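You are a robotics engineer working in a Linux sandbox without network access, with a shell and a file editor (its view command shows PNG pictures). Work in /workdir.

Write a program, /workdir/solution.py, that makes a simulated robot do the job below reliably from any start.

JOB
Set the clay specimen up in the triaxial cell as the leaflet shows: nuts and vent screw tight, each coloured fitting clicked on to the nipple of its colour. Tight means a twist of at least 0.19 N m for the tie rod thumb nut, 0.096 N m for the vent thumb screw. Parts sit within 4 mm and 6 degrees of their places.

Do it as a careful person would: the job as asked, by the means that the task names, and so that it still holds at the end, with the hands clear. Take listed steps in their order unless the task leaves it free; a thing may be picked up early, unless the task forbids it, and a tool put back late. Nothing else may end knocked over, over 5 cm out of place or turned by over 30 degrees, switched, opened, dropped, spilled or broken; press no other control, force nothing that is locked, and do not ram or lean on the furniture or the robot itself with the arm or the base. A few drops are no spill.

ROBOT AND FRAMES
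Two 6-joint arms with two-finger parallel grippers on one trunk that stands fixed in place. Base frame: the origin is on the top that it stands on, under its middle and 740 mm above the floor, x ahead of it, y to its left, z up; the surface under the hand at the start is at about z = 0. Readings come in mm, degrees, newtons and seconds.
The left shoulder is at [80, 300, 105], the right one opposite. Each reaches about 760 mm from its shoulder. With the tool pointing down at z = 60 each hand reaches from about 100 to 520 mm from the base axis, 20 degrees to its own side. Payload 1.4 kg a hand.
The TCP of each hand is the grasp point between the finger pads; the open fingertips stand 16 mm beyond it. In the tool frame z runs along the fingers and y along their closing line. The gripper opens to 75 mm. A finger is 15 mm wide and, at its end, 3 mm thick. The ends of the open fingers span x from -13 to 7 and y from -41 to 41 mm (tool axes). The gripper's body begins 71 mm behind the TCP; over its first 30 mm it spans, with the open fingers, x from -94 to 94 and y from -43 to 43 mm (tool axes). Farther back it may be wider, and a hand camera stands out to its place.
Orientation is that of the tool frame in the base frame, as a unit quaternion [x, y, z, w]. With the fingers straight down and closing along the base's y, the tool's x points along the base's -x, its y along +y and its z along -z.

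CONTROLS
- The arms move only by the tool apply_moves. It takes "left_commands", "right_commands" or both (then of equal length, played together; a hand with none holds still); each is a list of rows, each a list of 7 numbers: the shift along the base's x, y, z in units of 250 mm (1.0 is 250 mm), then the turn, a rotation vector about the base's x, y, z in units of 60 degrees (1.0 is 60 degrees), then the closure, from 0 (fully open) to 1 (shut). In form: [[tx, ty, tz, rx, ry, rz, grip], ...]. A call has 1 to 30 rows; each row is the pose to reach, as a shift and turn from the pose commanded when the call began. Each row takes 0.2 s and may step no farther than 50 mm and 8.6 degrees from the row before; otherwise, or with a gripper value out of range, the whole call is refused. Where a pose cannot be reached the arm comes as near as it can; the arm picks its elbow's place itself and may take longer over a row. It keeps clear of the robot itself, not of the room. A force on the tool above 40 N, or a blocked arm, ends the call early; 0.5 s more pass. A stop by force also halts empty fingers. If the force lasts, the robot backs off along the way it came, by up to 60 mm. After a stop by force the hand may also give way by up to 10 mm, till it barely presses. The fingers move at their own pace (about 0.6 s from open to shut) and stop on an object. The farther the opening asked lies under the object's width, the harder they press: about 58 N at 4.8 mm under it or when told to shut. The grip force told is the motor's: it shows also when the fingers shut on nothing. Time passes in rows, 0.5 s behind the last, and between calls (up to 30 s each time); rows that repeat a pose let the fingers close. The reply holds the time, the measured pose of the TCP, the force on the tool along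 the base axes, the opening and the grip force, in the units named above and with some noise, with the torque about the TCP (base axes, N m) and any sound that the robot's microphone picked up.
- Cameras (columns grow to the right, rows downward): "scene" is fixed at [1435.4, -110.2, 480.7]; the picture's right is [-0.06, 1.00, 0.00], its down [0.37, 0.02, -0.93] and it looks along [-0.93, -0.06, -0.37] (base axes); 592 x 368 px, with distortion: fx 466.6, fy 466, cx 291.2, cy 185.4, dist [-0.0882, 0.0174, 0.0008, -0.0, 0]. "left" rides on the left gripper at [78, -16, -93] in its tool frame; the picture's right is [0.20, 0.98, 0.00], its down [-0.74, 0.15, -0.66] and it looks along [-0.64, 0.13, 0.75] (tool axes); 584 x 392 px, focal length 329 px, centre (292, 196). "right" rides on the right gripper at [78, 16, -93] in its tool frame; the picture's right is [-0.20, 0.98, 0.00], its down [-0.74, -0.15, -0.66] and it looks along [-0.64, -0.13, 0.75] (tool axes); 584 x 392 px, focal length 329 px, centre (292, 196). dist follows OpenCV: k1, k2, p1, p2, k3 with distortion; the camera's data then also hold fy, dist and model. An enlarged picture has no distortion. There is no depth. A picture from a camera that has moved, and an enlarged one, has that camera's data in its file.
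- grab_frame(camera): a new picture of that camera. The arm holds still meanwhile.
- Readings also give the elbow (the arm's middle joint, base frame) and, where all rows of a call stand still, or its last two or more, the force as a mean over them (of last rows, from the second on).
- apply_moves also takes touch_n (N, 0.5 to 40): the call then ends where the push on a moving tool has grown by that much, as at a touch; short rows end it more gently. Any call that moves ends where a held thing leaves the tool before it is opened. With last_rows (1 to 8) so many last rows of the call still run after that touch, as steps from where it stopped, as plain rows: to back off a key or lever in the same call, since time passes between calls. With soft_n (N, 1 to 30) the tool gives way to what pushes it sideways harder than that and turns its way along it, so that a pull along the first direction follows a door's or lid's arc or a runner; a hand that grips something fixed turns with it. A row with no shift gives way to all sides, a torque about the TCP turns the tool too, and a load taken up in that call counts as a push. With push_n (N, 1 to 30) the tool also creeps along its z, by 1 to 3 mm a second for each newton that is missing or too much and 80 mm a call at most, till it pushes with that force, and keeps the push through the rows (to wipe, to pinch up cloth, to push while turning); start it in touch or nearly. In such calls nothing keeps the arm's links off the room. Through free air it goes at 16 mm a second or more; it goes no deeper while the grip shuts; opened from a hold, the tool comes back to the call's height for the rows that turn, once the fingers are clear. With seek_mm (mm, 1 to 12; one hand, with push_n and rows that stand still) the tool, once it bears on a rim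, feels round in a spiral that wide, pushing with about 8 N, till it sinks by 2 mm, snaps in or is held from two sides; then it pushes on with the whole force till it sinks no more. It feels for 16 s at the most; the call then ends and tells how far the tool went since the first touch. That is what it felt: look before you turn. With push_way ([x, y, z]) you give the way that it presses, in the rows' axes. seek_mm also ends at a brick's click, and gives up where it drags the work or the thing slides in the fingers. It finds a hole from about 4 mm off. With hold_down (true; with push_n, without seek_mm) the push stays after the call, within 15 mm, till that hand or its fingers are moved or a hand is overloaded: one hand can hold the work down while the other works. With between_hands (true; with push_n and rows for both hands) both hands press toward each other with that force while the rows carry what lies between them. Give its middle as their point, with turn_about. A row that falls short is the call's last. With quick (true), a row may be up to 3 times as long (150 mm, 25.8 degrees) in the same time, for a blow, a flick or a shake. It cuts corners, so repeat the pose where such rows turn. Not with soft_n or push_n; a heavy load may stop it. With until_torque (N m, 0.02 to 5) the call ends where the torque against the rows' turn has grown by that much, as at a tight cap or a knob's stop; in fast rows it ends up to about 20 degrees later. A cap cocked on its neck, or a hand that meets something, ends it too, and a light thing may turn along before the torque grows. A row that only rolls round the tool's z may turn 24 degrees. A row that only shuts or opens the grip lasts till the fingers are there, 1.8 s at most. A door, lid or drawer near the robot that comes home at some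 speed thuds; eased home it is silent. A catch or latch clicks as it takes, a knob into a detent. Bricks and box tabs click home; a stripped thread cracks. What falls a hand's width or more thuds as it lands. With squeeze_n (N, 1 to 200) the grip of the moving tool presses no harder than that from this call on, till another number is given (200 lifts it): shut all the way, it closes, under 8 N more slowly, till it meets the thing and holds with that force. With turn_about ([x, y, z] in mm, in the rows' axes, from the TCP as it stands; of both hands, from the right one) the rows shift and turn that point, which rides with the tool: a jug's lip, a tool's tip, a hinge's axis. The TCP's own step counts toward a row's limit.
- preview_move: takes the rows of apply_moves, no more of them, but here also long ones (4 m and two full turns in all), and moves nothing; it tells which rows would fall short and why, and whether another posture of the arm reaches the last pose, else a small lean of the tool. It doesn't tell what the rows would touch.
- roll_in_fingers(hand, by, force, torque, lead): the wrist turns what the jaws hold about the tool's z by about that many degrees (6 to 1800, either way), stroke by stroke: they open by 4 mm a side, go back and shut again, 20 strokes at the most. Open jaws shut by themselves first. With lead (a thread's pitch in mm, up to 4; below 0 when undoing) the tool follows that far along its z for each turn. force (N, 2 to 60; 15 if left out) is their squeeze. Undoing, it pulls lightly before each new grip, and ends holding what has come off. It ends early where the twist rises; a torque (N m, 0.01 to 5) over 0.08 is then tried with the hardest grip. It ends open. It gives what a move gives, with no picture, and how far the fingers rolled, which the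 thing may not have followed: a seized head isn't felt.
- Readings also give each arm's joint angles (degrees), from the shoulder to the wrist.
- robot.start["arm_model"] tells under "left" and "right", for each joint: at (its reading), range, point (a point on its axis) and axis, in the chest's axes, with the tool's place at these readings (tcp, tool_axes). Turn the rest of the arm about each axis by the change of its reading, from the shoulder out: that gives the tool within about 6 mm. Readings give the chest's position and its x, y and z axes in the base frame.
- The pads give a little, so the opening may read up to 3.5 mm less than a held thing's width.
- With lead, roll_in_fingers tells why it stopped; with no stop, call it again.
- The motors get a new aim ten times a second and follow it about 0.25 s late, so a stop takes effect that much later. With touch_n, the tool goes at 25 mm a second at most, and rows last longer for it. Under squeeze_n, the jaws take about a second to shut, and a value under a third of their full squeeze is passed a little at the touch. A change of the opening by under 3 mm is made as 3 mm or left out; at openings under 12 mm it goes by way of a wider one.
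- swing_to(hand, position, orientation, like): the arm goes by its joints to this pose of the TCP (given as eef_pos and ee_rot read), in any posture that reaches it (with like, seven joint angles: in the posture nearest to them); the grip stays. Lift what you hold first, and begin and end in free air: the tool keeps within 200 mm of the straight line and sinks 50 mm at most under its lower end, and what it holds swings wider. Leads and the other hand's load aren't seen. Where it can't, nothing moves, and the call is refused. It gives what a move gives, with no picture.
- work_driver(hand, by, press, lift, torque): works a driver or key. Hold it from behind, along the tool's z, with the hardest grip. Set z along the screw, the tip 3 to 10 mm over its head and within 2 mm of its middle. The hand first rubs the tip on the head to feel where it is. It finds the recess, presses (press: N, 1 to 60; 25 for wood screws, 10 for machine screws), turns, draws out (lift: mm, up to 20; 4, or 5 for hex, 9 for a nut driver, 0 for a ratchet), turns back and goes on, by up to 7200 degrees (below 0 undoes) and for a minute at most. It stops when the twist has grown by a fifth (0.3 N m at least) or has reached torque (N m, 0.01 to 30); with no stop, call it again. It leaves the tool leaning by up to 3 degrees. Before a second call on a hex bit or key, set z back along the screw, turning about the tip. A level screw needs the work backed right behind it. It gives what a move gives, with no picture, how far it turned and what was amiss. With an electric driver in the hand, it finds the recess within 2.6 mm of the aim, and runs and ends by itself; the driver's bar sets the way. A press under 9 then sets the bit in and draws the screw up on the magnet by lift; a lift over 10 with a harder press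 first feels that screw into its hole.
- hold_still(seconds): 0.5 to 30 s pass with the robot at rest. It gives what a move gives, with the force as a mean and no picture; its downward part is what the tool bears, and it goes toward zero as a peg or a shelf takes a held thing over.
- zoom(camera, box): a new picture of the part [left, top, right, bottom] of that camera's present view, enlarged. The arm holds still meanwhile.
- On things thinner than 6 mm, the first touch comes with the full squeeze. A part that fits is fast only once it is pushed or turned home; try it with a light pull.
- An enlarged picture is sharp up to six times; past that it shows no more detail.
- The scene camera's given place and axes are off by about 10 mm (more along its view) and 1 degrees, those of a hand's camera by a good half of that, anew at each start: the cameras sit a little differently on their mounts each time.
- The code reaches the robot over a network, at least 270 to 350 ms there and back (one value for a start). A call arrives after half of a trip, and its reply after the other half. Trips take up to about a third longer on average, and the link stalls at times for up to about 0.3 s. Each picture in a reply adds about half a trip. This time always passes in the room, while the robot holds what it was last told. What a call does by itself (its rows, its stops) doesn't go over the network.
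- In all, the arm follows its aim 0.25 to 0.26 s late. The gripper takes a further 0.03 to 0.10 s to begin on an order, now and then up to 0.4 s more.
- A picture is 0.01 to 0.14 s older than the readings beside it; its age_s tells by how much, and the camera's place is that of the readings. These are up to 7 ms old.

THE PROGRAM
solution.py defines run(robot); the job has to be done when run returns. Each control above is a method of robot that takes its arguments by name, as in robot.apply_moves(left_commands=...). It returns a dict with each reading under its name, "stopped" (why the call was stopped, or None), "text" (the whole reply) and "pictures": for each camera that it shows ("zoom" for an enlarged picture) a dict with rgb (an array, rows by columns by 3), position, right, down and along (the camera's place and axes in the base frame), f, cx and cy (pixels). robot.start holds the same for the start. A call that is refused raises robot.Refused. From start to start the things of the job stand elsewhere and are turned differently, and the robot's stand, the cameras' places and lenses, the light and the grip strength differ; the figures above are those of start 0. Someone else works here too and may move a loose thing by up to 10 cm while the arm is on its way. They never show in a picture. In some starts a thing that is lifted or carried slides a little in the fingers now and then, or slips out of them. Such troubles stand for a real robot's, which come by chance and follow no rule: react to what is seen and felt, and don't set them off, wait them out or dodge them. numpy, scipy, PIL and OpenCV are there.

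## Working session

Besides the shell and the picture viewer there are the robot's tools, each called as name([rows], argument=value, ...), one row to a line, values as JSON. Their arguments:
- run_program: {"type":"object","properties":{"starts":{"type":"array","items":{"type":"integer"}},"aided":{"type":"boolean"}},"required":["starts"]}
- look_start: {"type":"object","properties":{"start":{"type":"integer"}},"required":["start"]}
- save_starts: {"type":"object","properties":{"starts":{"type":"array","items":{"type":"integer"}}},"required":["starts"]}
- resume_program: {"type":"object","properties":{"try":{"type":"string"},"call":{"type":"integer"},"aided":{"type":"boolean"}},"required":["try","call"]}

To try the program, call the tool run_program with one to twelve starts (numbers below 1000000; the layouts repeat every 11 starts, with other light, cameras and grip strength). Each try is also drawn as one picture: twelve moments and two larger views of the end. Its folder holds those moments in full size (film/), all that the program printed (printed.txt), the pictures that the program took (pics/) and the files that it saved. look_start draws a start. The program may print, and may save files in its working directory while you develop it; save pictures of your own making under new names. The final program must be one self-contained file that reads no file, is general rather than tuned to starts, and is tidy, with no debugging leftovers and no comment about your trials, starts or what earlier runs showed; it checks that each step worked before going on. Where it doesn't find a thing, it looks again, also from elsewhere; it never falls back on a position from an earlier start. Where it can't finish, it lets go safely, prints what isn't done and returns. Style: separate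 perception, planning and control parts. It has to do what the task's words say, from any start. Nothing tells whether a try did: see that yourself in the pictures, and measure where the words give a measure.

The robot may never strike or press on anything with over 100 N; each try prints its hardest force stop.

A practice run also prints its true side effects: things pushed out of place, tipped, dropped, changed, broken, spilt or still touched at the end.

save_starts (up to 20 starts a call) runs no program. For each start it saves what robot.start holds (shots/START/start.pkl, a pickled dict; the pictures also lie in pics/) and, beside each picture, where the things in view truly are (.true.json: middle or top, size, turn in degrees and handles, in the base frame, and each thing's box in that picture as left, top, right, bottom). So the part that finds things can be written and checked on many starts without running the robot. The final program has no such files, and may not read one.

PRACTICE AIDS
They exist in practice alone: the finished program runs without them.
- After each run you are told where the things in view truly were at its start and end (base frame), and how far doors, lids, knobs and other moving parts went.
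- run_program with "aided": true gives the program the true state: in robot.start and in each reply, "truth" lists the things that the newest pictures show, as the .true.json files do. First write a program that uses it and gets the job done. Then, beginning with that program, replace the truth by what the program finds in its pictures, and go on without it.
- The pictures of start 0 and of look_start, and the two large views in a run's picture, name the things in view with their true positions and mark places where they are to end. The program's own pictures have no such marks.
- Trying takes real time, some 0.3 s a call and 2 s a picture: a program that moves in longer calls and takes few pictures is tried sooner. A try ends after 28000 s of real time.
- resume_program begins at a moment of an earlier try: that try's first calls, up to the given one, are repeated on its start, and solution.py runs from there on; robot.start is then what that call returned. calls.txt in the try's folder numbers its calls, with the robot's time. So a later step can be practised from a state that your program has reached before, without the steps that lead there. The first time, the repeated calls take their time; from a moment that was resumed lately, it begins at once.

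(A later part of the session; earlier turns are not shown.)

```bash
cd /workdir; cat src/d_fit.py
```

```text
# =====================================================================================
# Perception: fitting the models' edges to pictures
# =====================================================================================
PIXEL_OFFSET, PIXEL_NOISE, PIXEL_BIAS = 0.5, 0.4, 0.2
EDGE_ERROR = 0.12  # millimetres by which a model's edge may be off
TONES = np.array([(1, 0, 1 / 3), (-1, -1, 1 / 3), (0, 1, 1 / 3)])  # from logarithms of red, green and blue to COLOURS
FOUND = 0.48       # the merit from which a search is believed


class View:
    """A picture without distortion and the frame (right, down, along) of its camera."""

    def __init__(self, picture, frame, screens=(), table=None):
        self.rgb = np.asarray(picture['rgb'])
        self.focal = float(picture['f'])
        self.centre = np.array([picture['cx'], picture['cy']], float) - PIXEL_OFFSET
        self.size = np.array(self.rgb.shape[1::-1])
        self.frame = frame
        self.smooth = cv2.GaussianBlur(self.rgb.astype(np.float32), (0, 0), 0.7)
        self.screens, self.table = list(screens), table
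        self.maps = {}

    def project(self, points):
        seen = self.frame.pose.inverse()(points)
        return seen[..., :2] / np.maximum(seen[..., 2:], 1e-3) * self.focal + self.centre

    def scale(self, point):
        """Pixels to the millimetre at a point."""
        return self.focal / max(self.frame.pose.inverse()(point)[2], 20)

    def on_level(self, pixel, height):
        """The point at a given height that a pixel shows."""
        pose = self.frame.pose
        ray = pose.rot @ np.r_[(np.asarray(pixel) - self.centre) / self.focal, 1]
        return pose.pos + ray * (height - pose.pos[2]) / ray[2]

    def sample(self, pixels):
        pixels = pixels.astype(np.float32)
        return cv2.remap(self.smooth, pixels[..., 0], pixels[..., 1], cv2.INTER_LINEAR,
                         borderMode=cv2.BORDER_REPLICATE)

    def shows(self, points, border=0):
        pixels = self.project(points)
        ahead = (points - self.frame.pose.pos) @ self.frame.pose.axis > 20
        return ahead & ((pixels >= border) & (pixels <= self.size - 1 - border)).all(axis=-1)

    def sees(self, points, screens, own=None):
        """Which points neither these bodies nor the robot hide."""
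        eye, seen = self.frame.pose.pos, np.ones(len(points), bool)
        ways = (points - eye) / np.linalg.norm(points - eye, axis=1, keepdims=True)
        for screen in {*screens, *self.screens}:
            back = screen.pose.inverse()
            middle = screen.pose(screen.shape.middle) - eye
            near = seen & (middle @ middle - (ways @ middle) ** 2 < (screen.shape.extent + 3) ** 2)
            if near.any():
                grow = 2.0 if screen in self.screens and screen is not own else -0.25
                seen[near] = ~screen.shape.hides(back(eye), back(points[near]), grow)
        return seen

    def commonest(self, points):
        """The colour that most of these points have."""
        colours = self.sample(self.project(points[self.shows(points)])[None])[0]
        tones = np.log(colours + 8) @ TONES / (1, 1, 6)
        alike = np.linalg.norm(tones - tones[:, None], axis=2) < 0.045
        return np.median(colours[alike[alike.sum(axis=1).argmax()]], axis=0)

    def likeness(self, colour, points):
        """How well (0 to 1) the picture has a named colour at each point."""
        wanted = np.array(COLOURS[colour], float)
        hue, strength = unit(wanted[:2] + 1e-6), norm(wanted[:2])
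        axes = np.array([(*hue, 0), (hue[1], -hue[0], 0), (0, 0, 1)]).T / (
            (0.05, 0.04, 0.2) + strength * np.array((0.3, 0.14, 0.3)))
        column, row, inside = self.cells(self.size, self.project(points))
        miss = (np.log((self.smooth[row, column] + 8) / (self.table + 8)) @ TONES - wanted) @ axes
        return np.exp(-(miss ** 2).sum(axis=-1) / 2) * inside

    @cached_property
    def slants(self):
        """For eight directions, how clearly an edge runs that way at each pixel."""
        image = cv2.GaussianBlur(self.smooth, (0, 0), 0.7)
        across, down = (cv2.Sobel(image, cv2.CV_32F, *order) / 8 for order in ((1, 0), (0, 1)))
        xx, yy, xy = (across ** 2).sum(axis=2), (down ** 2).sum(axis=2), (across * down).sum(axis=2)
        steep = np.sqrt(xx + yy) + 1e-3
        clear = np.clip((steep - 1) / (steep + 4), 0, 1)
        return [(clear * ((xx * np.sin(a) ** 2 + yy * np.cos(a) ** 2 - xy * np.sin(2 * a)) / steep ** 2) ** 4)
                .astype(np.float16) for a in np.arange(8, dtype=np.float32) * np.pi / 8]

    def edge_map(self, blur):
        """The slants, blurred, as far as they stand out from their surroundings."""
        blur = 1.5 ** max(0, round(np.log(max(blur, 1e-3)) / np.log(1.5)))
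        if blur not in self.maps:
            shrink, layers = min(1, 2.25 / blur), []
            width = 2 * int((4 * blur + 3) * shrink) + 1
            for slant in self.slants:
                small = cv2.resize(slant.astype(np.float32), None, fx=shrink, fy=shrink, interpolation=cv2.INTER_AREA)
                near = cv2.GaussianBlur(small, (0, 0), blur * shrink)
                layers.append(((near - cv2.blur(near, (width, width))) * max(1, blur / 2)).astype(np.float16))
            self.maps[blur] = np.stack(layers)
        return self.maps[blur]

    def on_edges(self, pixels, ahead, blur):
        """How clearly an edge runs from each pixel towards the one just ahead of it."""
        along = ahead - pixels
        slant = np.rint(np.arctan2(along[..., 1], along[..., 0]) * 8 / np.pi).astype(int) % 8
        layers = self.edge_map(blur)
        column, row, inside = self.cells(layers.shape[:0:-1], pixels)
        return layers[slant, row, column].astype(np.float32) * inside

    def cells(self, size, pixels):
        """The pixels' columns and rows in a map of the picture of this size, and which lie within it."""
        column, row = np.moveaxis(np.floor((np.clip(pixels, -9, 9999) + 0.5) * size / self.size).astype(np.int32), -1, 0)
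        inside = (column >= 0) & (row >= 0) & (column < size[0]) & (row < size[1])
        return column * inside, row * inside, inside


def stitch(tiles):
    """One picture from enlarged ones of a camera that stands still."""
    focal = float(np.mean([tile['f'] for tile in tiles]))
    ends = [(np.array([(0, 0), tile['rgb'].shape[1::-1]]) - (tile['cx'], tile['cy'])) / tile['f'] for tile in tiles]
    low, high = focal * np.min(ends, axis=(0, 1)), focal * np.max(ends, axis=(0, 1))
    size, total = tuple((high - low).astype(int).tolist()), 1e-6
    for tile in tiles:
        scale = focal / tile['f']
        shift = -low - PIXEL_OFFSET - scale * (np.array([tile['cx'], tile['cy']]) - PIXEL_OFFSET)
        inward = np.outer(*(np.minimum(np.arange(n), np.arange(n)[::-1]) for n in tile['rgb'].shape[:2]))
        layers = np.dstack([tile['rgb'] * inward[..., None], inward]).astype(np.float32)
        total = total + cv2.warpAffine(layers, np.c_[scale * np.eye(2), shift], size)
    return dict(rgb=(total[..., :3] / total[..., 3:]).clip(0, 255).astype(np.uint8), f=focal, cx=-low[0], cy=-low[1])


def camera_pose(picture):
    axes = np.array([picture['right'], picture['down'], picture['along']], float).T
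    return Pose(Rotation.from_matrix(axes).as_matrix(), picture['position'])


class Edges:
    """The points on a body's edges that a view should show, and the edges found near them."""

    def __init__(self, view, body, screens, spacing=4.0):
        self.view, self.body = view, body
        eye, pose = view.frame.pose.pos, body.pose
        local, tangents, numbers = body.shape.edge_points(pose.inverse()(eye), view.focal, spacing)
        points = pose(local)
        pixels = view.project(points)
        along = (view.project(pose(local + 0.1 * tangents)) - pixels)
        length = np.linalg.norm(along, axis=1)
        keep = view.shows(points, 3) & (length > 1e-6)
        keep[keep] = view.sees(points[keep], [body, *screens], body)
        self.local, self.tangents = local[keep], tangents[keep]
        self.pixels, self.numbers = pixels[keep], numbers[keep]
        self.scale = view.scale(points[keep].mean(axis=0)) if keep.any() else 1.0
        self.along = along[keep] / length[keep, None]
        self.normals = self.along[:, ::-1] * (1, -1)
        self.reach = self.offsets = self.strength = None

    def __len__(self):
        return len(self.local)

    def search(self, reach):
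        """Finds the three best steps in colour across each edge point."""
        self.reach = reach
        steps = np.arange(-reach - 1.5, reach + 1.6, 0.5)
        across = self.pixels[:, None] + steps[None, :, None] * self.normals[:, None]
        profile = sum(self.view.sample(across + k * self.along[:, None]) for k in (-1.3, 0, 1.3)) / 3
        slope = np.linalg.norm(profile[:, 2:] - profile[:, :-2], axis=2)
        left, middle, right = slope[:, :-2], slope[:, 1:-1], slope[:, 2:]
        peaks = np.where((middle >= left) & (middle > right), middle, 0)
        place = steps[2:-2] + 0.25 * (left - right) / np.minimum(left - 2 * middle + right, -1e-6)
        best = np.argsort(-peaks, axis=1)[:, :3]
        self.strength = np.take_along_axis(peaks, best, 1)
        self.offsets = np.where(self.strength > 0, np.take_along_axis(place, best, 1), 99)

    def misfit(self, width):
        """Each point's distance from its likeliest edge, and the trust in that edge."""
        moved = ((self.view.project(self.body.pose(self.local)) - self.pixels) * self.normals).sum(axis=1)
        gaps = self.offsets - moved[:, None]
        clear = np.clip((self.strength - 2.0) / 6.0, 0, 1)
        rank = np.sqrt(self.strength / np.maximum(self.strength.max(axis=1, keepdims=True), 1e-6))
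        trust = clear * rank / (1 + (gaps / width) ** 2) ** 2
        pick = trust.argmax(axis=1)[:, None]
        return np.take_along_axis(gaps, pick, 1)[:, 0], np.take_along_axis(trust, pick, 1)[:, 0]

    def sense(self, frame):
        """1 if the body rides on the frame, -1 if the camera does, 0 if both or neither do."""
        return (frame in self.body.chain()) - (frame in self.view.frame.chain())

    def slopes(self, frame):
        """How the points move across their edges, in pixels, as a frame is nudged."""
        if not self.sense(frame):
            return 0.0
        return self.sense(frame) * pixel_slopes(self.view, self.body.pose(self.local), self.normals, frame.pose)

    def moved(self, frame, steps, local):
        """The pixels at which points of the body show after each of the frame's nudges."""
        points = (frame.pose.inverse() @ self.body.pose)(local)
        turns = Rotation.from_rotvec(steps[:, 3:]).as_matrix()
        if self.sense(frame) > 0:
            points = points @ turns.transpose(0, 2, 1) + steps[:, None, :3]
        else:
            points = (points - steps[:, None, :3]) @ turns
        return self.view.project(frame.pose(points))

    def rate(self, frame, steps, blur):
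        """For each nudge of the frame, how well the points then lie on edges, summed."""
        pixels = self.moved(frame, steps, self.local)
        return self.view.on_edges(pixels, self.moved(frame, steps, self.local + 0.1 * self.tangents), blur).sum(axis=1)


def pixel_slopes(view, points, normals, pose):
    camera = view.frame.pose
    seen = camera.inverse()(points)
    inward = -(normals * seen[:, :2]).sum(axis=1) / seen[:, 2]
    pull = (np.c_[normals, inward] * (view.focal / seen[:, 2:])) @ camera.rot.T
    return np.c_[pull @ pose.rot, np.cross(points - pose.pos, pull) @ pose.rot]


def spread(shift, turn):
    """A covariance from standard deviations in millimetres and degrees (0 holds an axis)."""
    sigma = np.r_[np.broadcast_to(shift, 3), np.broadcast_to(turn, 3) * DEG]
    return np.diag(np.maximum(sigma, 1e-6) ** 2)


class Fit:
    """Moves the free frames until the bodies' edges lie on the edges in the views.

    `sights` pairs each view with the bodies to look for in it. `free` gives for each frame
    that may move the covariance of its present pose. `screens` are things that may hide edges.
    """

    def __init__(self, sights, free, screens=()):
        self.sights, self.frames, self.screens = sights, list(free), list(screens)
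        self.priors = [frame.local for frame in self.frames]
        self.stiffness = np.zeros((6 * len(free),) * 2)
        for i, covariance in enumerate(free.values()):
            self.stiffness[6 * i:6 * i + 6, 6 * i:6 * i + 6] = np.linalg.inv(covariance)
        self.information = self.stiffness
        self.edges = []

    def gather(self, spacing=4.0):
        found = [Edges(view, body, [*bodies, *self.screens], spacing)
                 for view, bodies in self.sights for body in bodies]
        self.edges = [edges for edges in found if len(edges)]

    def slopes(self, edges):
        rows = np.zeros((len(edges), 6 * len(self.frames)))
        for i, frame in enumerate(self.frames):
            rows[:, 6 * i:6 * i + 6] = edges.slopes(frame)
        return rows

    def drift(self):
        return np.concatenate([prior.step_to(frame.local) for prior, frame in zip(self.priors, self.frames)])

    def apply(self, step):
        for i, frame in enumerate(self.frames):
            frame.local = frame.local.nudged(step[6 * i:6 * i + 6])

    def improve(self, share):
        information, pull = self.stiffness.copy(), -self.stiffness @ self.drift()
        for edges in self.edges:
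            gaps, trust = edges.misfit(share * edges.reach)
            rows = self.slopes(edges)
            # Points on one edge share the model's error, so a long edge counts for less per point.
            crowd = np.bincount(edges.numbers, trust)[edges.numbers]
            shared = EDGE_ERROR * edges.scale
            weight = trust / (PIXEL_NOISE ** 2 + (shared ** 2 + PIXEL_BIAS ** 2) * crowd / 4)
            information += rows.T @ (rows * weight[:, None])
            pull += rows.T @ (weight * gaps)
        self.information = information
        self.apply(np.linalg.solve(information, pull))

    def refine(self, reaches=(6, 4, 2.5, 2)):
        """Draws the edges in from the given distances in pixels, or more in a much enlarged view."""
        for reach in reaches:
            self.gather()
            for edges in self.edges:
                edges.search(reach * max(1, edges.scale / 4))
            for share in (0.9, 0.65, 0.5):
                self.improve(share)
        return self

    def scan(self, frame, covariance, tries=500, seed=0):
        """Moves a frame to the best of many poses drawn about its present one."""
        chance, root = np.random.default_rng(seed), np.linalg.cholesky(covariance)
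        self.gather(spacing=9)
        movers = [edges for edges in self.edges if edges.sense(frame)]
        wander = [np.sqrt(((edges.slopes(frame) @ root) ** 2).sum(axis=1).mean()) for edges in movers]
        best, size = np.zeros((1, 6)), 1.0
        while movers and size * max(wander) > 1.0:
            draws = np.vstack([best, np.resize(best, (tries, 6)) + size * chance.normal(size=(tries, 6))])
            rates = sum(edges.rate(frame, draws @ root.T, size * far / 5) for edges, far in zip(movers, wander))
            best, size = draws[np.argsort(-rates)[:int(4 + 16 * size)]], size / 2
        frame.local = frame.local.nudged(root @ best[0])
        return self

    def covariance(self, frame):
        i = 6 * self.frames.index(frame)
        return np.linalg.inv(self.information)[i:i + 6, i:i + 6]

    def support(self, body=None, view=None):
        """The share of the expected edge points that were found, and their number."""
        hits = [edges.misfit(0.75 * edges.reach)[1] > 0.25 for edges in self.edges
                if body in (None, edges.body) and view in (None, edges.view)]
        hits = np.concatenate(hits) if hits else np.zeros(0)
        return float(hits.sum() / max(len(hits), 1)), int(hits.sum())


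class Search:
    """Looks far and wide for a body that stands upright, with what rides on it.

    Colours say where it may be; the edges decide between the likeliest places.
    """

    def __init__(self, views, family, others):
        self.views, self.family, self.others, self.body = views, family, others, family[0]
        self.turns, self.patches, self.chance = bool(self.body.shape.blocks), {}, np.random.default_rng(0)
        for member in family:
            for colour, points in member.shape.patches:
                self.patches.setdefault(colour, []).extend((self.body.pose.inverse() @ member.pose)(points))

    @staticmethod
    def spots(points, places, yaws):
        cos, sin, (x, y, z) = np.cos(yaws)[:, None], np.sin(yaws)[:, None], np.transpose(points)
        return np.stack([cos * x - sin * y, sin * x + cos * y, 0 * cos + z], axis=-1) + places[:, None, :3]

    def colours(self, view, places):
        """How well (0 to 1) all the colours fit at each place (x, y, z, yaw)."""
        rates = np.ones(len(places))
        for colour, points in self.patches.items():
            points = self.spots(points, places, places[:, 3])
            likeness = view.likeness(colour, points)
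            likely = likeness > 0.15
            behind = 1.5 * points[likely] - 0.5 * view.frame.pose.pos
            alike = [other for other in self.others if colour in dict(other.shape.patches)]
            likeness[likely] *= view.sees(points[likely], self.others) * (0.4 + 0.6 * view.sees(behind, alike))
            rates *= (0.03 + likeness.mean(axis=1)) ** (1 / len(self.patches))
        return rates

    def outline(self, view, places, slack):
        """How well a round body's edges fit at each place, give or take `slack` millimetres."""
        ways, shape = view.frame.pose.pos - places[:, :3], self.body.shape
        eye = np.array([np.median(np.hypot(ways[:, 0], ways[:, 1])), 0, np.median(ways[:, 2])])
        points, tangents, _ = shape.edge_points(eye, norm(eye), shape.extent / 5)
        shown = ~shape.hides(eye, points, -0.25)
        pixels, ahead = (view.project(self.spots(local[shown], places, np.arctan2(ways[:, 1], ways[:, 0])))
                         for local in (points, points + 0.1 * tangents))
        return view.on_edges(pixels, ahead, slack * view.focal / norm(eye) / 2).mean(axis=1)

    def rate(self, places, slack=0.0):
        """How well the body fits at each place, in the view where it fits best."""
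        rates = np.array([np.concatenate([self.colours(view, places[first:first + 5000])
                                          for first in range(0, len(places), 5000)]) for view in self.views])
        for view, rate in zip(self.views * (slack > 0 and not self.body.shape.turns), rates):
            likely = rate >= 0.4 * rate.max()
            rate[~likely] = 0
            rate[likely] *= 0.05 + self.outline(view, places[likely], slack).clip(0)
        return rates.max(axis=0)

    def grounded(self, places):
        """The places with the height of the table, or of the board or plate that lies there."""
        places[:, 2] = 0
        for other in self.others:
            if other.name in BOARD_TOP:
                over = other.pose.inverse()(places[:, :3])[:, :2]
                low, high = other.shape.corners[0][[0, 2], :2]
                places[((over > low) & (over < high)).all(axis=1), 2] = BOARD_TOP[other.name]
        return places

    def candidates(self, low, high, count):
        size, lever = 15.0 if self.body.shape.turns else 5.0, 0.7 * self.body.shape.extent
        tries = int(np.clip(np.prod(np.subtract(high, low)) / size ** 2 * (12 if self.turns else 1.5), 3000, 50000))
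        places = self.chance.uniform((*low, 0, 0), (*high, 0, 2 * np.pi * self.turns), (tries, 4))
        for share, kept in ((1, 20), (1, 12), (0.6, 6), (0.3, 3), (0.15, 1)):
            rates = self.rate(self.grounded(places), size * share + 1)
            places, best = places[np.argsort(-rates)[:3000]], []
            while len(places) and len(best) < kept * count:
                best.append(places[0])
                away = np.c_[places[:, :2] - places[0, :2], wrap(places[:, 3] - places[0, 3]) * lever]
                places = places[np.linalg.norm(away, axis=1) > 8 + 1.5 * size]
            noise = self.chance.normal(size=(60 * len(best), 4)) * (size, size, 0, size / lever * self.turns)
            places = np.vstack([best, np.resize(best, noise.shape) + share * noise])
        return np.array(best)

    def merit(self, fit):
        pose = self.body.pose
        if any(other.shape.gap((other.pose.inverse() @ pose)(self.body.shape.skin), 0) < -7 for other in self.others
               if self.body.shape.opaque or other.shape.blocks):
            return 0.0
        return fit.support()[0] * np.sqrt(self.rate(np.array([[*pose.pos, pose.yaw]]))[0])

    def verify(self, place, rise):
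        reach = max(10, self.body.shape.extent / 12)
        self.body.place(upright(place[:3], place[3]))
        fit = Fit([(view, self.family) for view in self.views],
                  {self.body: spread((50, 50, rise), (0, 0, 5 * self.turns))}, self.others)
        fit.scan(self.body, spread((reach, reach, 0), (0, 0, 3 * self.turns)), 800)
        merit = self.merit(fit.refine((8, 6, 4, 3, 2) if rise > 2 else (5, 3, 2)))
        return merit, self.body.local

    def run(self, low, high, rise=0.0):
        """Puts the body in the best place between two corners and gives its merit (0 to 1).

        `rise` is how far from the table the cameras' errors may make it seem.
        """
        found = [(0.0, self.body.local)]
        for count in (6, 12, 16):
            places = self.candidates(low, high, count)
            rates = self.rate(places, 3)
            found += [self.verify(place, rise) for place in places[rates >= 0.5 * rates.max()]]
            merit, self.body.local = max(found, key=lambda pair: pair[0])
            if merit > FOUND:
                break
        if self.body.name == 'head':
            self.find_holes()
        return merit

    def find_holes(self):
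        """Turns the head till its holes lie where its face is not blue."""
        poses = [upright(self.body.pose.pos, yaw * DEG) for yaw in range(360)]
        holes = np.vstack([pose(np.c_[[*RODS, VENT_HOLE], np.full(4, HEAD_THICK + 0.1)]) for pose in poses])
        blue = sum(np.where(view.shows(holes) & view.sees(holes, [self.body, *self.others]),
                            view.likeness('blue', holes), 0.3) for view in self.views).reshape(-1, 4).sum(axis=1)
        self.body.place(poses[np.argmin(sum(np.roll(blue, k) for k in range(-3, 4)))])
```

```bash
cd /workdir; cat src/d_sight.py; cat dev/h2.py
```

```text
# =====================================================================================
# Perception: taking pictures and keeping the model of the scene in line with them
# =====================================================================================
TABLE_AREA = ((50, -700), (950, 350))
STANDING = spread((2.5, 2.5, 0.3), 0)
IN_FINGERS = spread((1.2, 0.4, 2), (1.5, 3.5, 1.5))


class Sight:
    """The cameras, and the bodies that they have shown."""

    def __init__(self, robot):
        self.robot, self.bodies = robot, []
        self.lens = robot.start['pictures']
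        self.camera = Frame(camera_pose(self.lens['scene']))

    def enlarged(self, camera, frame, point, half):
        """A picture of what lies within about `half` millimetres of a point."""
        lens, seen = self.lens[camera], frame.pose.inverse()(point)
        size, slope = np.array(lens['rgb'].shape[1::-1]), seen[:2] / seen[2]
        middle = slope * (1 + lens.get('dist', [0])[0] * slope @ slope) * lens['f'] + (lens['cx'], lens['cy'])
        reach = size * np.clip(lens['f'] * half / seen[2] / size[0], 1 / 14, 0.499)
        middle = np.clip(middle, reach, size - reach)
        return self.robot.zoom(camera=camera, box=[*(middle - reach), *(middle + reach)])['pictures']['zoom']

    def scene_view(self, point, half, screens=()):
        return View(self.enlarged('scene', self.camera, point, half), Frame(self.camera.pose), screens)

    def hand_view(self, arm, point=None, half=None, screens=()):
        picture = (self.robot.grab_frame(camera=arm.side)['pictures'][arm.side] if point is None
                   else self.enlarged(arm.side, arm.camera, point, half))
        return View(picture, arm.camera, [*arm.fingers, *screens])

    def panorama(self):
        """The scene camera's view, put together from enlarged pictures."""
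        height, width = self.lens['scene']['rgb'].shape[:2]
        boxes = [np.multiply((x, y, x + 1 / 3, y + 1 / 3), (width, height) * 2)
                 for y in (0.163, 0.435, 0.666) for x in (0, 0.222, 0.444, 0.666)]
        tiles = [self.robot.zoom(camera='scene', box=box.tolist())['pictures']['zoom'] for box in boxes]
        return self.with_table(View(stitch(tiles), self.camera))

    def with_table(self, view):
        """Gives a view the table's colour, against which the other colours are judged."""
        points = grid(np.arange(60, 800, 18), np.arange(-420, 250, 18), 0)
        points = points[(points[:, 0] > 300) & (points[:, 1] < 100) | bool(self.bodies)]
        view.table = view.commonest(points[view.sees(points, self.bodies)])
        return view

    def survey(self):
        """Finds all the things in the scene camera's view and gives those that remain in doubt."""
        view, given, doubtful = self.panorama(), self.camera.local, []
        for name, rise in (('head', 15), ('specimen', 8), ('base', 8), ('leaflet', 0), ('rest', 3), ('tray', 3),
                           ('yellow', 0), ('red', 0), ('blue', 0), ('chamber', 0)):
            body = Body(name, SHAPES[name], Pose())
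            family = [body] + [Body(part, SHAPES[part], Pose(None, at), body) for part, at in CARRIED.get(name, ())]
            if Search([view], family, self.bodies).run(*TABLE_AREA, rise) < FOUND:
                doubtful.append(body)
            self.bodies += family
            if rise:
                self.level(view, given, doubtful)
        for body in doubtful[:]:
            family = body.family(self.bodies)
            if Search([view], family, [other for other in self.bodies if other not in family]).run(*TABLE_AREA, 2) > FOUND:
                doubtful.remove(body)
        self.centre_on_trunk(view)
        self.level(view, given, doubtful)
        return doubtful

    def centre_on_trunk(self, view):
        """Finds the foot of the robot's trunk and shifts the scene so that it is at the origin."""
        trunk, found = Body('trunk', SHAPES['trunk'], Pose()), []
        for side in range(-48, 49, 12):
            trunk.place(Pose(None, (0, side, 0)))
            fit = Fit([(view, [trunk])], {trunk: spread((15, 15, 0), 0)}, self.bodies)
            found.append((fit.scan(trunk, spread((15, 6, 0), 0)).refine().support()[0], trunk.pose))
        trunk.place(max(found, key=lambda pair: pair[0])[1])
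        self.bodies.append(trunk)
        for frame in [self.camera] + [body for body in self.bodies if body.parent is None]:
            frame.local = frame.local.shifted(-trunk.pose.pos)

    def level(self, view, given, doubtful):
        """Fits the scene camera's place and the things' places so that they all stand on the table."""
        roots = [body for body in self.bodies if body.parent is None and body.name != 'trunk']
        found = {frame: frame.local for frame in (self.camera, *roots)}
        self.camera.local = given
        for body in roots:
            body.local = upright(body.pose.pos * (1, 1, 0), body.pose.yaw)
        sure = [body for body in self.bodies if body.name != 'leaflet' and body.chain()[-1] not in doubtful]
        free = {body: spread((80, 80, 0.05), (0, 0, 8 * body.shape.turns)) for body in roots}
        fit = Fit([(view, sure)], {self.camera: spread((10, 10, 16), 0.8), **free}, self.bodies)
        for frame, local in found.items():
            frame.local = local
        fit.refine((3, 2))

    @staticmethod
    def learn_mount(arm, views):
        """Finds from the fingers how the hand's camera sits on its mount; tells whether they fitted."""
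        given, found = camera_mount(arm.side), []
        for seed, along in enumerate((0, 12, -12, 24, -24, 6, -6, 18, -18, 32, -32)):
            arm.camera.local = given
            fit = Fit([(view, arm.fingers) for view in views], {arm.camera: spread((5, 5, 11), 0.7)})
            arm.camera.local = given @ Pose(None, (0, 0, along))
            fit.scan(arm.camera, spread(5 + seed / 3, 0.7), 1000, seed).refine((8, 5, 3, 2, 2))
            found.append((fit.support()[0], arm.camera.local))
            if found[-1][0] > 0.85:
                break
        support, arm.camera.local = max(found, key=lambda pair: pair[0])
        return support > 0.58

    def learn_arm(self, arm, shots):
        """Finds the arm's errors from the things seen, and gives the number of shots that fitted.

        A shot is a view with the joints' readings and their play.
        """
        things, fitted = [body for body in self.bodies if body.name != 'leaflet'], 0
        now = arm.joints, arm.slack
        for view, arm.joints, arm.slack in shots:
            for seed in range(4):
                arm.forget()
                doubt = 1.5 * arm.model.doubt(arm.joints, arm.factors) + spread(1.5, 0.3)
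                fit = Fit([(view, things)], {arm.hand: 9 * doubt}, self.bodies)
                if fit.scan(arm.hand, doubt, 1500, seed).refine((8, 5, 3, 2, 2)).support()[0] > 0.68:
                    arm.model.learn(arm.joints, arm.factors, arm.pose, fit.information - fit.stiffness)
                    fitted += 1
                    break
        arm.joints, arm.slack = now
        arm.forget()
        return fitted

    def near(self, point, reach):
        return [body for body in self.bodies if body.name not in ('leaflet', 'trunk')
                and norm(body.middle - point) < body.shape.extent + reach]

    @staticmethod
    def best_fit(sights, free, scans, screens, judge):
        """Fits, and scans wider and wider until the judge finds enough of the edges."""
        start, best = {frame: frame.local for frame in free}, (-1.0, None, None)
        for seed, widen in enumerate((1, 3, 8)):
            for frame, local in start.items():
                frame.local = local
            fit = Fit(sights, {frame: doubt * (widen if frame in scans else 1) for frame, doubt in free.items()}, screens)
            for frame in scans:
                fit.scan(frame, free[frame] * widen, 1200, seed)
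            merit = judge(fit.refine((6, 4, 3, 2, 2))) - 0.04 * seed
            best = max(best, (merit, fit, {frame: frame.local for frame in free}), key=lambda tried: tried[0])
            if best[0] > 0.62:
                break
        merit, fit, found = best
        for frame, local in (found if merit > 0.4 else start).items():
            frame.local = local
        return merit

    def in_hand(self, arm):
        """Corrects the load's place in the fingers. Glass does not show well enough against the room for that."""
        if arm.load.shape.opaque:
            self.track(arm, self.hand_view(arm, arm.load.middle, 1.5 * arm.load.shape.extent + 8))

    @staticmethod
    def track(arm, view, screens=()):
        """Fits the load in a view of its own hand's camera.

        Lines of the room can pass for a small part's edges, so a slide is believed only where it fits
        clearly better, and most readily one that goes down.
        """
        start, found = arm.grasp.local, []
        for seed, slide in enumerate((0, 2, 2, 4, 7, 10)):
            arm.grasp.local = start
            doubt = IN_FINGERS + spread((slide / 5, 0, slide), (0, slide, 0))
            fit = Fit([(view, [arm.load])], {arm.grasp: doubt}, screens)
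            if slide:
                fit.scan(arm.grasp, doubt, 1200, seed)
            share = fit.refine((6, 4, 3, 2, 2)).support()[0]
            across, _, up, _, pitch, _ = fit.drift()
            unlikely = 0.02 * abs(across) + 0.035 * max(up, 0) + 0.025 * np.sqrt(max(-up, 0)) + 0.4 * abs(pitch)
            found.append((share - unlikely, arm.grasp.local))
            if found[-1][0] > 0.9:
                break
        merit, local = max(found, key=lambda pair: pair[0])
        arm.grasp.local = local if merit > 0.4 else start

    def look(self, arm, point, half, target=None, doubt=STANDING, eye=None):
        """Corrects the hand's frame, its load and the things near a point; tells whether they fitted.

        `doubt` is that of the target's place. `eye` is the other arm, if its camera sees the point too.
        """
        arm.forget()
        things, hand = self.near(point, 1.3 * half), [arm.palm]
        close, scene = self.hand_view(arm, point, half), self.scene_view(point, max(1.5 * half, 105), hand)
        sights = [(close, things), (scene, things + arm.fingers)]
        free = {arm.hand: arm.model.doubt(arm.joints, arm.factors) + spread(2.5, 0.3), scene.frame: spread(0.5, 0.03)}
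        if eye:
            sights.append((self.hand_view(eye, point, max(1.3 * half, 105), hand), things + arm.fingers))
            free[eye.hand] = spread(0.5, 0.06)
        for root in {body.chain()[-1] for body in things} - {arm.hand}:
            free[root] = spread((0.8, 0.8, 0), (0, 0, 0.4 * root.shape.turns))
        scans = [arm.hand]
        if arm.load:
            free[arm.grasp] = spread((1.2, 0.25, 1.2), (0.9, 2.9, 0.9))
            if not arm.load.shape.opaque:
                scans.append(arm.grasp)
            elif close.shows(arm.load.middle):
                self.track(arm, close, things)
        if target:
            free[target] = doubt
            scans.append(target)
        main, height = close if close.shows(point) else scene, arm.pose.pos[2]

        def judge(fit):
            if abs(arm.pose.pos[2] - height) > 8:
                return 0.0
            if target:
                share, count = fit.support(target, main)
                return share * min(1, count / 20)
            return min(fit.support(view=main)[0], fit.support(arm.load)[0] + 0.1 if arm.load else 1)

        merit = self.best_fit(sights, free, scans, self.bodies, judge)
        for mover in filter(None, (arm, eye)):
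            mover.believe()
        return merit > 0.5

    def place_hand(self, arm, without=()):
        """Corrects the hand's frame by all that its camera shows, and gives that view."""
        arm.forget()
        view = self.hand_view(arm)
        things = [body for body in self.bodies if body.name != 'leaflet' and body not in without]
        doubt = arm.model.doubt(arm.joints, arm.factors) + spread(2.5, 0.3)
        self.best_fit([(view, things)], {arm.hand: doubt}, [arm.hand], things, lambda fit: fit.support()[0])
        arm.believe()
        return view

    def search(self, arm, body, reach):
        """Looks for a body within `reach` of where it was, or else all over the table; tells whether it is found."""
        family, parent, before = body.family(self.bodies), body.parent, body.pose
        others = [other for other in self.bodies if other not in family]
        area = (before.pos[:2] - reach, before.pos[:2] + reach) if reach else TABLE_AREA
        views = [self.with_table(self.place_hand(arm, family)), self.panorama()]
        views[1].screens = [arm.palm, *arm.fingers]
        body.attach(None)
        if Search(views, family, others).run(*area) > FOUND:
            under = [other for other in others if other.name in BOARD_TOP
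                     and other.shape.gap(other.pose.inverse()([body.pose.pos]), 3) < 3]
            body.attach(under[0] if under and body.pose.pos[2] > 3 else None)
            return True
        body.place(before)
        body.attach(parent)
        return False
import sys; sys.path.insert(0,'/workdir/dev')
from rp import *
import re,time
np.set_printoptions(precision=1,suppress=True,linewidth=250)
run=int(sys.argv[1])
def flush():
    global out,big
    if out: print('BIG' if big else 'ok',' '.join(out),flush=True)
    out=[]; big=False
out=[]; big=False
for s in map(int,sys.argv[2:]):
    g=None
    for line in open(f'/workdir/logs/{run:03d}_start{s}/log.txt'):
        if 'close_on' in line and 'True' in line: flush(); g=None; head=line.split()[1:-1]
        m=re.match(r'  (in_hand|look)#(\d+).*grasp',line)
        if not m: continue
        J,name,a,k=load(run,s,int(m[2])); arm=a[0]
        if g is None: g=g0=arm.grasp.local; out=[str(s),*head]
        arm.grasp.local=g; LAST['merit']=1
        getattr(J.sight,name)(*a,**k); d=g.step_to(arm.grasp.local); g=arm.grasp.local; e=g0.step_to(g)
        out.append(f"{name[0]}{m[2]}[{e[0]:.1f},{e[2]:.1f},{e[4]/DEG:.0f}]"+(f"!{LAST['merit']:.2f}" if LAST['merit']<0.7 else ''))
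        big|=norm(e[:3])>3 or abs(e[4])>6*DEG or LAST['merit']<.6
    flush()
```

```bash
cd /workdir; cat src/g_tasks.py
```

```text
# =====================================================================================
# Planning: grips, places and viewpoints (azimuths and tilts in degrees)
# =====================================================================================
CORNER = np.array([6.2, 0.0, 15.4])  # of the pads, in the tool's frame: the lowest point of a tilted hand
AZIMUTHS = np.arange(-180, 180, 6.0)
STROKE = 114.0


def tool_at(point, azimuth, tilt):
    """The tool's pose with the pads' corner at a point."""
    return Pose(aim(azimuth, tilt), point) @ Pose(None, -CORNER)


def ahead(tool):
    """The level direction in which the fingers point."""
    return unit(np.cross(tool.rot[:, 1], UP))


def raised(tool, back, up):
    return tool.shifted(UP * up - back * ahead(tool))


class Grip(NamedTuple):
    """One way of gripping a body."""
    body: Body
    azimuth: float
    tilt: float
    side: int = 0

    @property
    def point(self):
        hold = HOLDS[self.body.name]
        return self.body.pose(hold.at) + hold.low * UP + self.side * hold.off * heading((self.azimuth + 90) * DEG)

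    @property
    def held(self):
        return self.tool().inverse() @ self.body.pose

    def tool(self, share=0.0):
        """The tool's pose at the grip, or this share of the way out to where it looks from.

        A glass rim is looked at from higher up, as it is taken for a line of the room when it is seen edge on.
        """
        shape = self.body.shape
        clear = max(32 if shape.opaque else 58, shape.bounds[1][2] - HOLDS[self.body.name].low + 16)
        return raised(tool_at(self.point, self.azimuth, self.tilt), 15 * share, clear * share)


class Seat(Frame):
    """Where a part's foot is to go.

    `way` lists points (back, up) of its way in. A `keyed` part has to be turned as the seat is.
    `gate` is the direction from the seat's x axis in which the hand has to come in between the rods.
    """

    def __init__(self, local, parent=None, way=((0, 0), (0, 30)), keyed=False, gate=None):
        super().__init__(local, parent)
        self.way, self.keyed, self.gate = way, keyed, gate

    def azimuths(self, held):
        if self.keyed:
            return [(self.pose.yaw + bearing(held.inverse().rot[:, 1])) / DEG - 90]
        return AZIMUTHS if self.gate is None else [self.pose.yaw / DEG + self.gate]

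    def tool(self, held, azimuth, back=0.0, up=0.0):
        """The tool's pose that has the part upright on its way to the seat."""
        choices, hand = self.azimuths(held), held.inverse()
        azimuth = choices[0] if len(choices) == 1 else azimuth
        return raised(upright(self.pose.pos, (azimuth + 90) * DEG - bearing(hand.rot[:, 1])) @ hand, back, up)


class BadHold(Trouble):
    """The load has to be put down and gripped anew."""


class Planner:
    """Chooses how the arms go about a step. It moves nothing."""

    def __init__(self, bodies, arms):
        self.bodies, self.arms = bodies, arms
        self.table, self.parked = None, []

    def named(self, name):
        return next(body for body in self.bodies if body.name == name)

    def mark_table(self):
        """The table reaches at least as far as the arms and the things that stand on it."""
        points = np.vstack([*(body.pose(body.shape.skin) for body in self.bodies),
                            *(arm_root(arm.side) * (1, 1, 0) for arm in self.arms)])
        self.table = ConvexHull(points[points[:, 2] < 10, :2]).equations

    def inland(self, points):
        return -(points[..., :2] @ self.table[:, :2].T + self.table[:, 2]).max(axis=-1)

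    def clearance(self, points, without):
        return np.min([body.shape.distance(body.pose.inverse()(points)) for body in self.bodies if body not in without],
                      axis=0)

    def space(self, arm, opening, without=(), by_hand=()):
        """The room for the hand alone, as if the other arm were away."""
        return Space(arm.model, [body for body in self.bodies if body not in without], opening, by_hand=by_hand)

    def surroundings(self, arm, more=(), by_load=()):
        """The room for the arm as it is, with its load."""
        things = [body for body in self.bodies if arm.load not in body.chain()]
        return Space(arm.model, [*things, *more], arm.opening, arm.load and (arm.load.shape, arm.held), (), by_load)

    def route(self, arm, goal, margin):
        """A way to a posture, past the other arm, or None."""
        space = self.surroundings(arm, [body for other in self.arms if other is not arm
                                        for body in (other.palm, *other.links)])
        if space.gap(goal, 30) < self.surroundings(arm).gap(goal, 30):
            return None
        return space.route(arm.posture, goal, margin) or space.route(arm.posture, goal, margin / 2)

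    def seat_space(self, arm, body, seat):
        without = [body] + (seat.parent.family(self.bodies) if seat.gate is not None else [])
        return self.space(arm, HOLDS[body.name].width + 10, without, [None, seat.parent])

    @staticmethod
    def way_in(space, seat, held):
        """The ease and the azimuth of the best way to a seat."""
        return max((space.ease(seat.tool(held, azimuth, *point) for point in seat.way), azimuth)
                   for azimuth in seat.azimuths(held))

    def azimuth(self, arm, seat):
        ease, azimuth = self.way_in(self.seat_space(arm, arm.load, seat), seat, arm.held)
        if ease < 0 and len(seat.azimuths(arm.held)) > 1:
            raise BadHold(f'the {arm.load.name} cannot go to its seat as it is held')
        return azimuth

    def grips(self, arm, body):
        """For each tilt and side, the grips that the arm can take on a body, with their ease."""
        hold = HOLDS[body.name]
        space = self.space(arm, hold.opening, by_hand=[None, body, body.parent])
        for tilt in hold.tilts:
            for side in (1, -1) if hold.off else (0,):
                grips = [Grip(body, azimuth, tilt, side) for azimuth in AZIMUTHS]
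                rated = [(space.ease(map(grip.tool, (0, 1))), grip) for grip in grips]
                yield sorted((pair for pair in rated if pair[0] > 0), key=lambda pair: -pair[0])

    def grip(self, arm, body, seats):
        """The ease, the grip and the seat with which a body is best brought to one of the seats."""
        best, spaces = (0.0, None, None), [self.seat_space(arm, body, seat) for seat in seats]
        for rated in self.grips(arm, body):
            for rank, (seat, space) in enumerate(zip(seats, spaces)):
                for taking, grip in rated if seat.keyed else rated[:1]:
                    if taking * 0.9 ** rank > best[0]:
                        giving = self.way_in(space, seat, grip.held)[0]
                        ease = min(taking, giving) * (0.9 + 0.1 * max(taking, giving)) * 0.9 ** rank
                        best = max(best, (ease, grip, seat), key=lambda choice: choice[0])
            if best[0] > 0.72:
                break
        return best

    def parking(self, arm, body, count=6):
        """Free places, the one that is least in the arm's way first."""
        if body.name == 'pad':
            return [Seat(Pose(None, (x, 56, PLATE_TOP)), self.named('base')) for x in (58, -58)]
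        radius, _, height = body.shape.bounds[1]
        root, base, rest = arm_root(arm.side) * (1, 1, 0), self.named('base').pose, self.named('rest').pose
        pulled = rest.shifted(130 * unit(root - rest.pos))
        goals = [base.pos, base(70 * heading(30 * DEG))]
        if body.name != 'head':
            goals += [*pulled([(90, 0, 0), (-90, 0, 0)]), *rest([(70, 0, 0), (0, 0, 0)]),
                      *(other.pose.pos for other in (self.named('head'), *self.parked) if other is not body)]
        lanes = np.vstack([np.linspace(goal, goal + unit(root - goal) * min(150 + 3 * height, norm(root - goal)), 25)
                           for goal in np.multiply(goals, (1, 1, 0))])
        spots = grid(np.arange(150, 750, 15), np.arange(-500, 400, 15), 0)
        reach = np.linalg.norm(spots - root, axis=1)
        merit = (np.minimum(self.clearance(spots + 4 * UP, [body]) - radius, 50) * 2
                 + np.minimum(np.linalg.norm(spots[:, None] - lanes, axis=2).min(axis=1) - radius, 80) * 2
                 - np.abs(reach - 490) / 4 - np.linalg.norm(spots - body.pose.pos, axis=1) / 30)
        merit[self.inland(spots) < radius - 10] = -np.inf
        seats = []
        for _ in range(count):
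            spot = spots[merit.argmax()]
            merit[np.linalg.norm(spots - spot, axis=1) < 50] = -np.inf
            seats.append(Seat(upright(spot)))
        return seats

    def stopovers(self, arm, body, seat):
        """Places on the table in which a keyed body is turned well for its seat, the best first."""
        start, rated = body.pose, []
        for spot in self.parking(arm, body, 3):
            for yaw in np.arange(-90, 61, 15):
                body.place(upright(spot.pose.pos, seat.pose.yaw + yaw * DEG))
                rated.append((self.grip(arm, body, [seat])[0], Seat(body.pose, keyed=True)))
        body.place(start)
        return [stop for ease, stop in sorted(rated, key=lambda pair: -pair[0]) if ease > 0.3]

    def reach(self, arm, body):
        """The ease of the best grip on a body."""
        return max((rated[0][0] for rated in self.grips(arm, body) if rated), default=0.0)

    def hook(self, arm, rest):
        """The tool's poses that put the held ram behind the rest and swing its near end in, and where that ends."""
        start, pad = rest.pose, self.named('pad')
        swung = [start.turned(turn * DEG * UP, start((-75, 0, 0))) for turn in range(0, 43, 3)]
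        for count in range(3, len(swung) - 1):
            rest.place(swung[count])
            if self.reach(arm, pad) > 0.45:
                break
        rest.place(start)

        def tool(point, azimuth, lean):
            foot = point + np.sin(lean * DEG) * (6 * UP + 6 * heading(azimuth * DEG)) - UP
            return Seat(upright(foot)).tool(arm.held, azimuth).turned(lean * DEG * heading((azimuth - 90) * DEG), foot)

        space, behind = self.surroundings(arm, by_load=[None, rest]), start((86, -45, 0))
        ways = grid(bearing(behind - arm_root(arm.side)) / DEG + np.arange(-12, 28, 3), np.arange(0, 37, 3))
        ease, *way = max((space.ease([tool(behind, *way)]) * (1 - way[1] / 100), *way) for way in ways)
        if ease < 0:
            raise Trouble('the disc rest is too far off')
        return [tool(behind, *way)] + [tool(pose((86, -36, 0)), *way) for pose in swung[:count + 2]], swung[count]

    def slide(self, arm, rest, goals, worth=lambda: 1.0):
        """The grip and the goal for sliding the rest to one of the goals, the earlier the better.

        `worth` rates a goal while the rest stands there.
        """
        start, family, post = rest.pose, rest.family(self.bodies), Pose(None, HOLDS['rest'].at)
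        grips = sorted((pair for rated in self.grips(arm, rest) for pair in rated), key=lambda pair: -pair[0])
        space, best = self.space(arm, HOLDS['rest'].width, family, [None]), (0.0, None, None)
        for rank, goal in enumerate(goals):
            keen = 1 - 0.5 * rank / len(goals)
            if not grips or best[0] > 0.75 * grips[0][0] * keen:
                break
            path = [between(start @ post, goal @ post, share) @ post.inverse() for share in (1, 0.5, 0.25, 0.75)]
            if self.clearance(np.vstack([pose(rest.shape.skin) for pose in path]), family).min() < 12:
                continue
            rest.place(goal)
            keen *= worth()
            rest.place(start)
            for taking, grip in grips:
                if taking * keen > best[0] * 1.05:
                    ease = min(taking, space.ease(pose @ grip.held.inverse() for pose in path)) * keen
                    best = max(best, (ease, grip, goal), key=lambda choice: choice[0])
        return best

    def slide_in(self, arm, rest):
        """A slide of the rest that brings all that it carries into easy reach."""
        root, loads = arm_root(arm.side) * (1, 1, 0), rest.family(self.bodies)[1:]
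        way = unit(rest.pose.pos - root)
        reach = max(far for far in range(450, 760, 5)
                    if arm.model.room(arm.model.solve(tool_at(root + far * way + 17 * UP, bearing(way) / DEG, 49))) > 8)
        post, ends = rest.pose(HOLDS['rest'].at), np.array([(90, 0, 0), (-90, 0, 0)])
        goals = [rest.pose.turned(UP * turn * DEG, post).shifted((x, y, 0))
                 for x, y, turn in grid(np.arange(-210, 1, 15), np.arange(-120, 121, 20), np.arange(-48, 49, 12))]
        goals = [goal for goal in goals if self.inland(goal(ends)).min() > 10
                 and max(norm((goal(load.local.pos) - root)[:2]) for load in loads) < reach]
        goals.sort(key=lambda goal: np.linalg.norm(goal(ends) - rest.pose(ends), axis=1).sum())

        def worth():
            space = self.space(arm, HOLDS['disc'].opening, by_hand=[None, rest, *loads])
            return min(max(space.ease(map(Grip(load, bearing(way) / DEG + turn, tilt).tool, (0, 1)))
                           for turn, tilt in grid(np.arange(-45, 46, 15), (43, 46, 49))) for load in loads)

        return self.slide(arm, rest, goals, worth)

    def slide_back(self, arm, rest, home):
        """A slide of the rest to where it stood, or as near to that as the arm gets."""
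        inward, post = unit((arm_root(arm.side) - home.pos) * (1, 1, 0)), home(HOLDS['rest'].at)
        goals = [home.turned(UP * turn * DEG, post).shifted(short * inward)
                 for short, turn in grid(np.arange(0, 46, 5), (0, 8, -8, 16))]
        goals = sorted((goal for goal in goals if apart(goal, home)[0] < 40), key=lambda goal: np.dot(apart(goal, home), (1, 1)))
        return self.slide(arm, rest, goals)

    def arc(self, arm, body):
        """The tilt and the two azimuths between which the hand has room to turn a screw."""
        hold, best = HOLDS[body.name], (0.0, None)
        space, corner = self.space(arm, hold.width + 12, [body]), body.pose.pos + hold.low * UP
        for tilt in range(46, 25, -4):
            eases = [space.ease(tool_at(corner - drop * UP, azimuth, tilt) for drop in (7, -2, -30)) for azimuth in AZIMUTHS]
            for steps in range(5, int(STROKE / 6) + 1):
                least = np.min([np.roll(eases, -k) for k in range(steps + 1)], axis=0)
                merit, first = steps * min(least.max(), 0.25), AZIMUTHS[least.argmax()]
                best = max(best, (merit + 0.1 * least.max(), (tilt, first, first + 6 * steps)), key=lambda choice: choice[0])
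        return best[1]

    def free_turn(self, arm, pose, axis):
        """Angles through which the hand can turn its load clockwise from a pose."""
        space, turns = self.space(arm, arm.opening, [arm.load]), [0.0]
        while turns[-1] > -90 and space.ease(
                raised(pose.turned((turns[-1] - 6) * DEG * UP, axis), 0, up) for up in (0, 32)) > 0.1:
            turns.append(turns[-1] - 6)
        return turns

    def viewpoints(self, arm, point, turns=(-50, -25, 0, 25, 50), rolls=(-35, 0, 35)):
        """Postures, well clear of everything, from which the hand camera looks at a point."""
        space, mount, found = self.space(arm, FULL_OPENING), arm.camera.local, []
        for distance, tilt, turn, roll in grid((260, 340), (0, 12, 24, 36), turns, rolls):
            rot = aim(bearing(point - arm_root(arm.side)) / DEG + turn, tilt) @ rot_z(roll * DEG)
            pose = Pose(rot, point - rot @ mount(distance * unit([0, -0.25, 1])))
            posture = arm.model.solve(pose)
            if arm.model.room(posture) > 12 and space.gap(posture, 45) > 40 and SIDE_SIGN[arm.side] * pose.pos[1] < 150:
                found.append(posture)
        return found

    def calibration(self, arm, count=6):
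        """The viewpoints of the base that tell the most about the arm's errors."""
        postures = self.viewpoints(arm, self.named('base').pose((0, -20, 50)))
        slopes = [arm.model.predict(posture, arm.model.factors(posture))[1] for posture in postures]
        covariance, chosen = arm.model.covariance, []
        while slopes and len(chosen) < count:
            doubts = [rows @ covariance @ rows.T + ArmModel.SCATTER for rows in slopes]
            best = int(np.argmax(np.linalg.det(doubts)))
            rows = slopes.pop(best)
            covariance = covariance - covariance @ rows.T @ np.linalg.solve(doubts[best], rows @ covariance)
            chosen.append(postures.pop(best))
        return chosen

    def side_view(self, arm, point):
        """A posture from which the hand camera sees a point across the other arm's way of looking."""
        space, mount, best = self.space(arm, FULL_OPENING), arm.camera.local, (-np.inf, None)
        for side, height, turn, tilt in grid(np.arange(75, 131, 10), (-40, 0, 40), (0, 15, 30), np.arange(26, 57, 6)):
            rot = aim(side + 180 + turn, tilt)
            tool = Pose(rot, point + 340 * heading(side * DEG) + height * UP - rot @ mount.pos)
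            across, down, along = (tool @ mount).inverse()(point)
            posture = arm.model.solve(tool)
            merit = min(arm.model.room(posture), 12) / 6 - abs(side - 95) / 30 - abs(across / along) + height / 200
            if merit > best[0] and -0.45 < down / along < -0.12 and arm.model.room(posture) > 4 and space.gap(posture, 40) > 30:
                best = (merit, posture)
        return best[1]

    def aside(self, arm):
        """A posture in which the arm is out of the way."""
        space, sign = self.space(arm, FULL_OPENING), -SIDE_SIGN[arm.side]
        postures = [arm.model.solve(Pose(aim(sign * turn, 35), arm_root(arm.side) + 290 * heading(sign * turn * DEG) + 190 * UP))
                    for turn in (45, 30, 15, 0)]
        return max(postures, key=lambda posture: space.gap(posture, 70))
```

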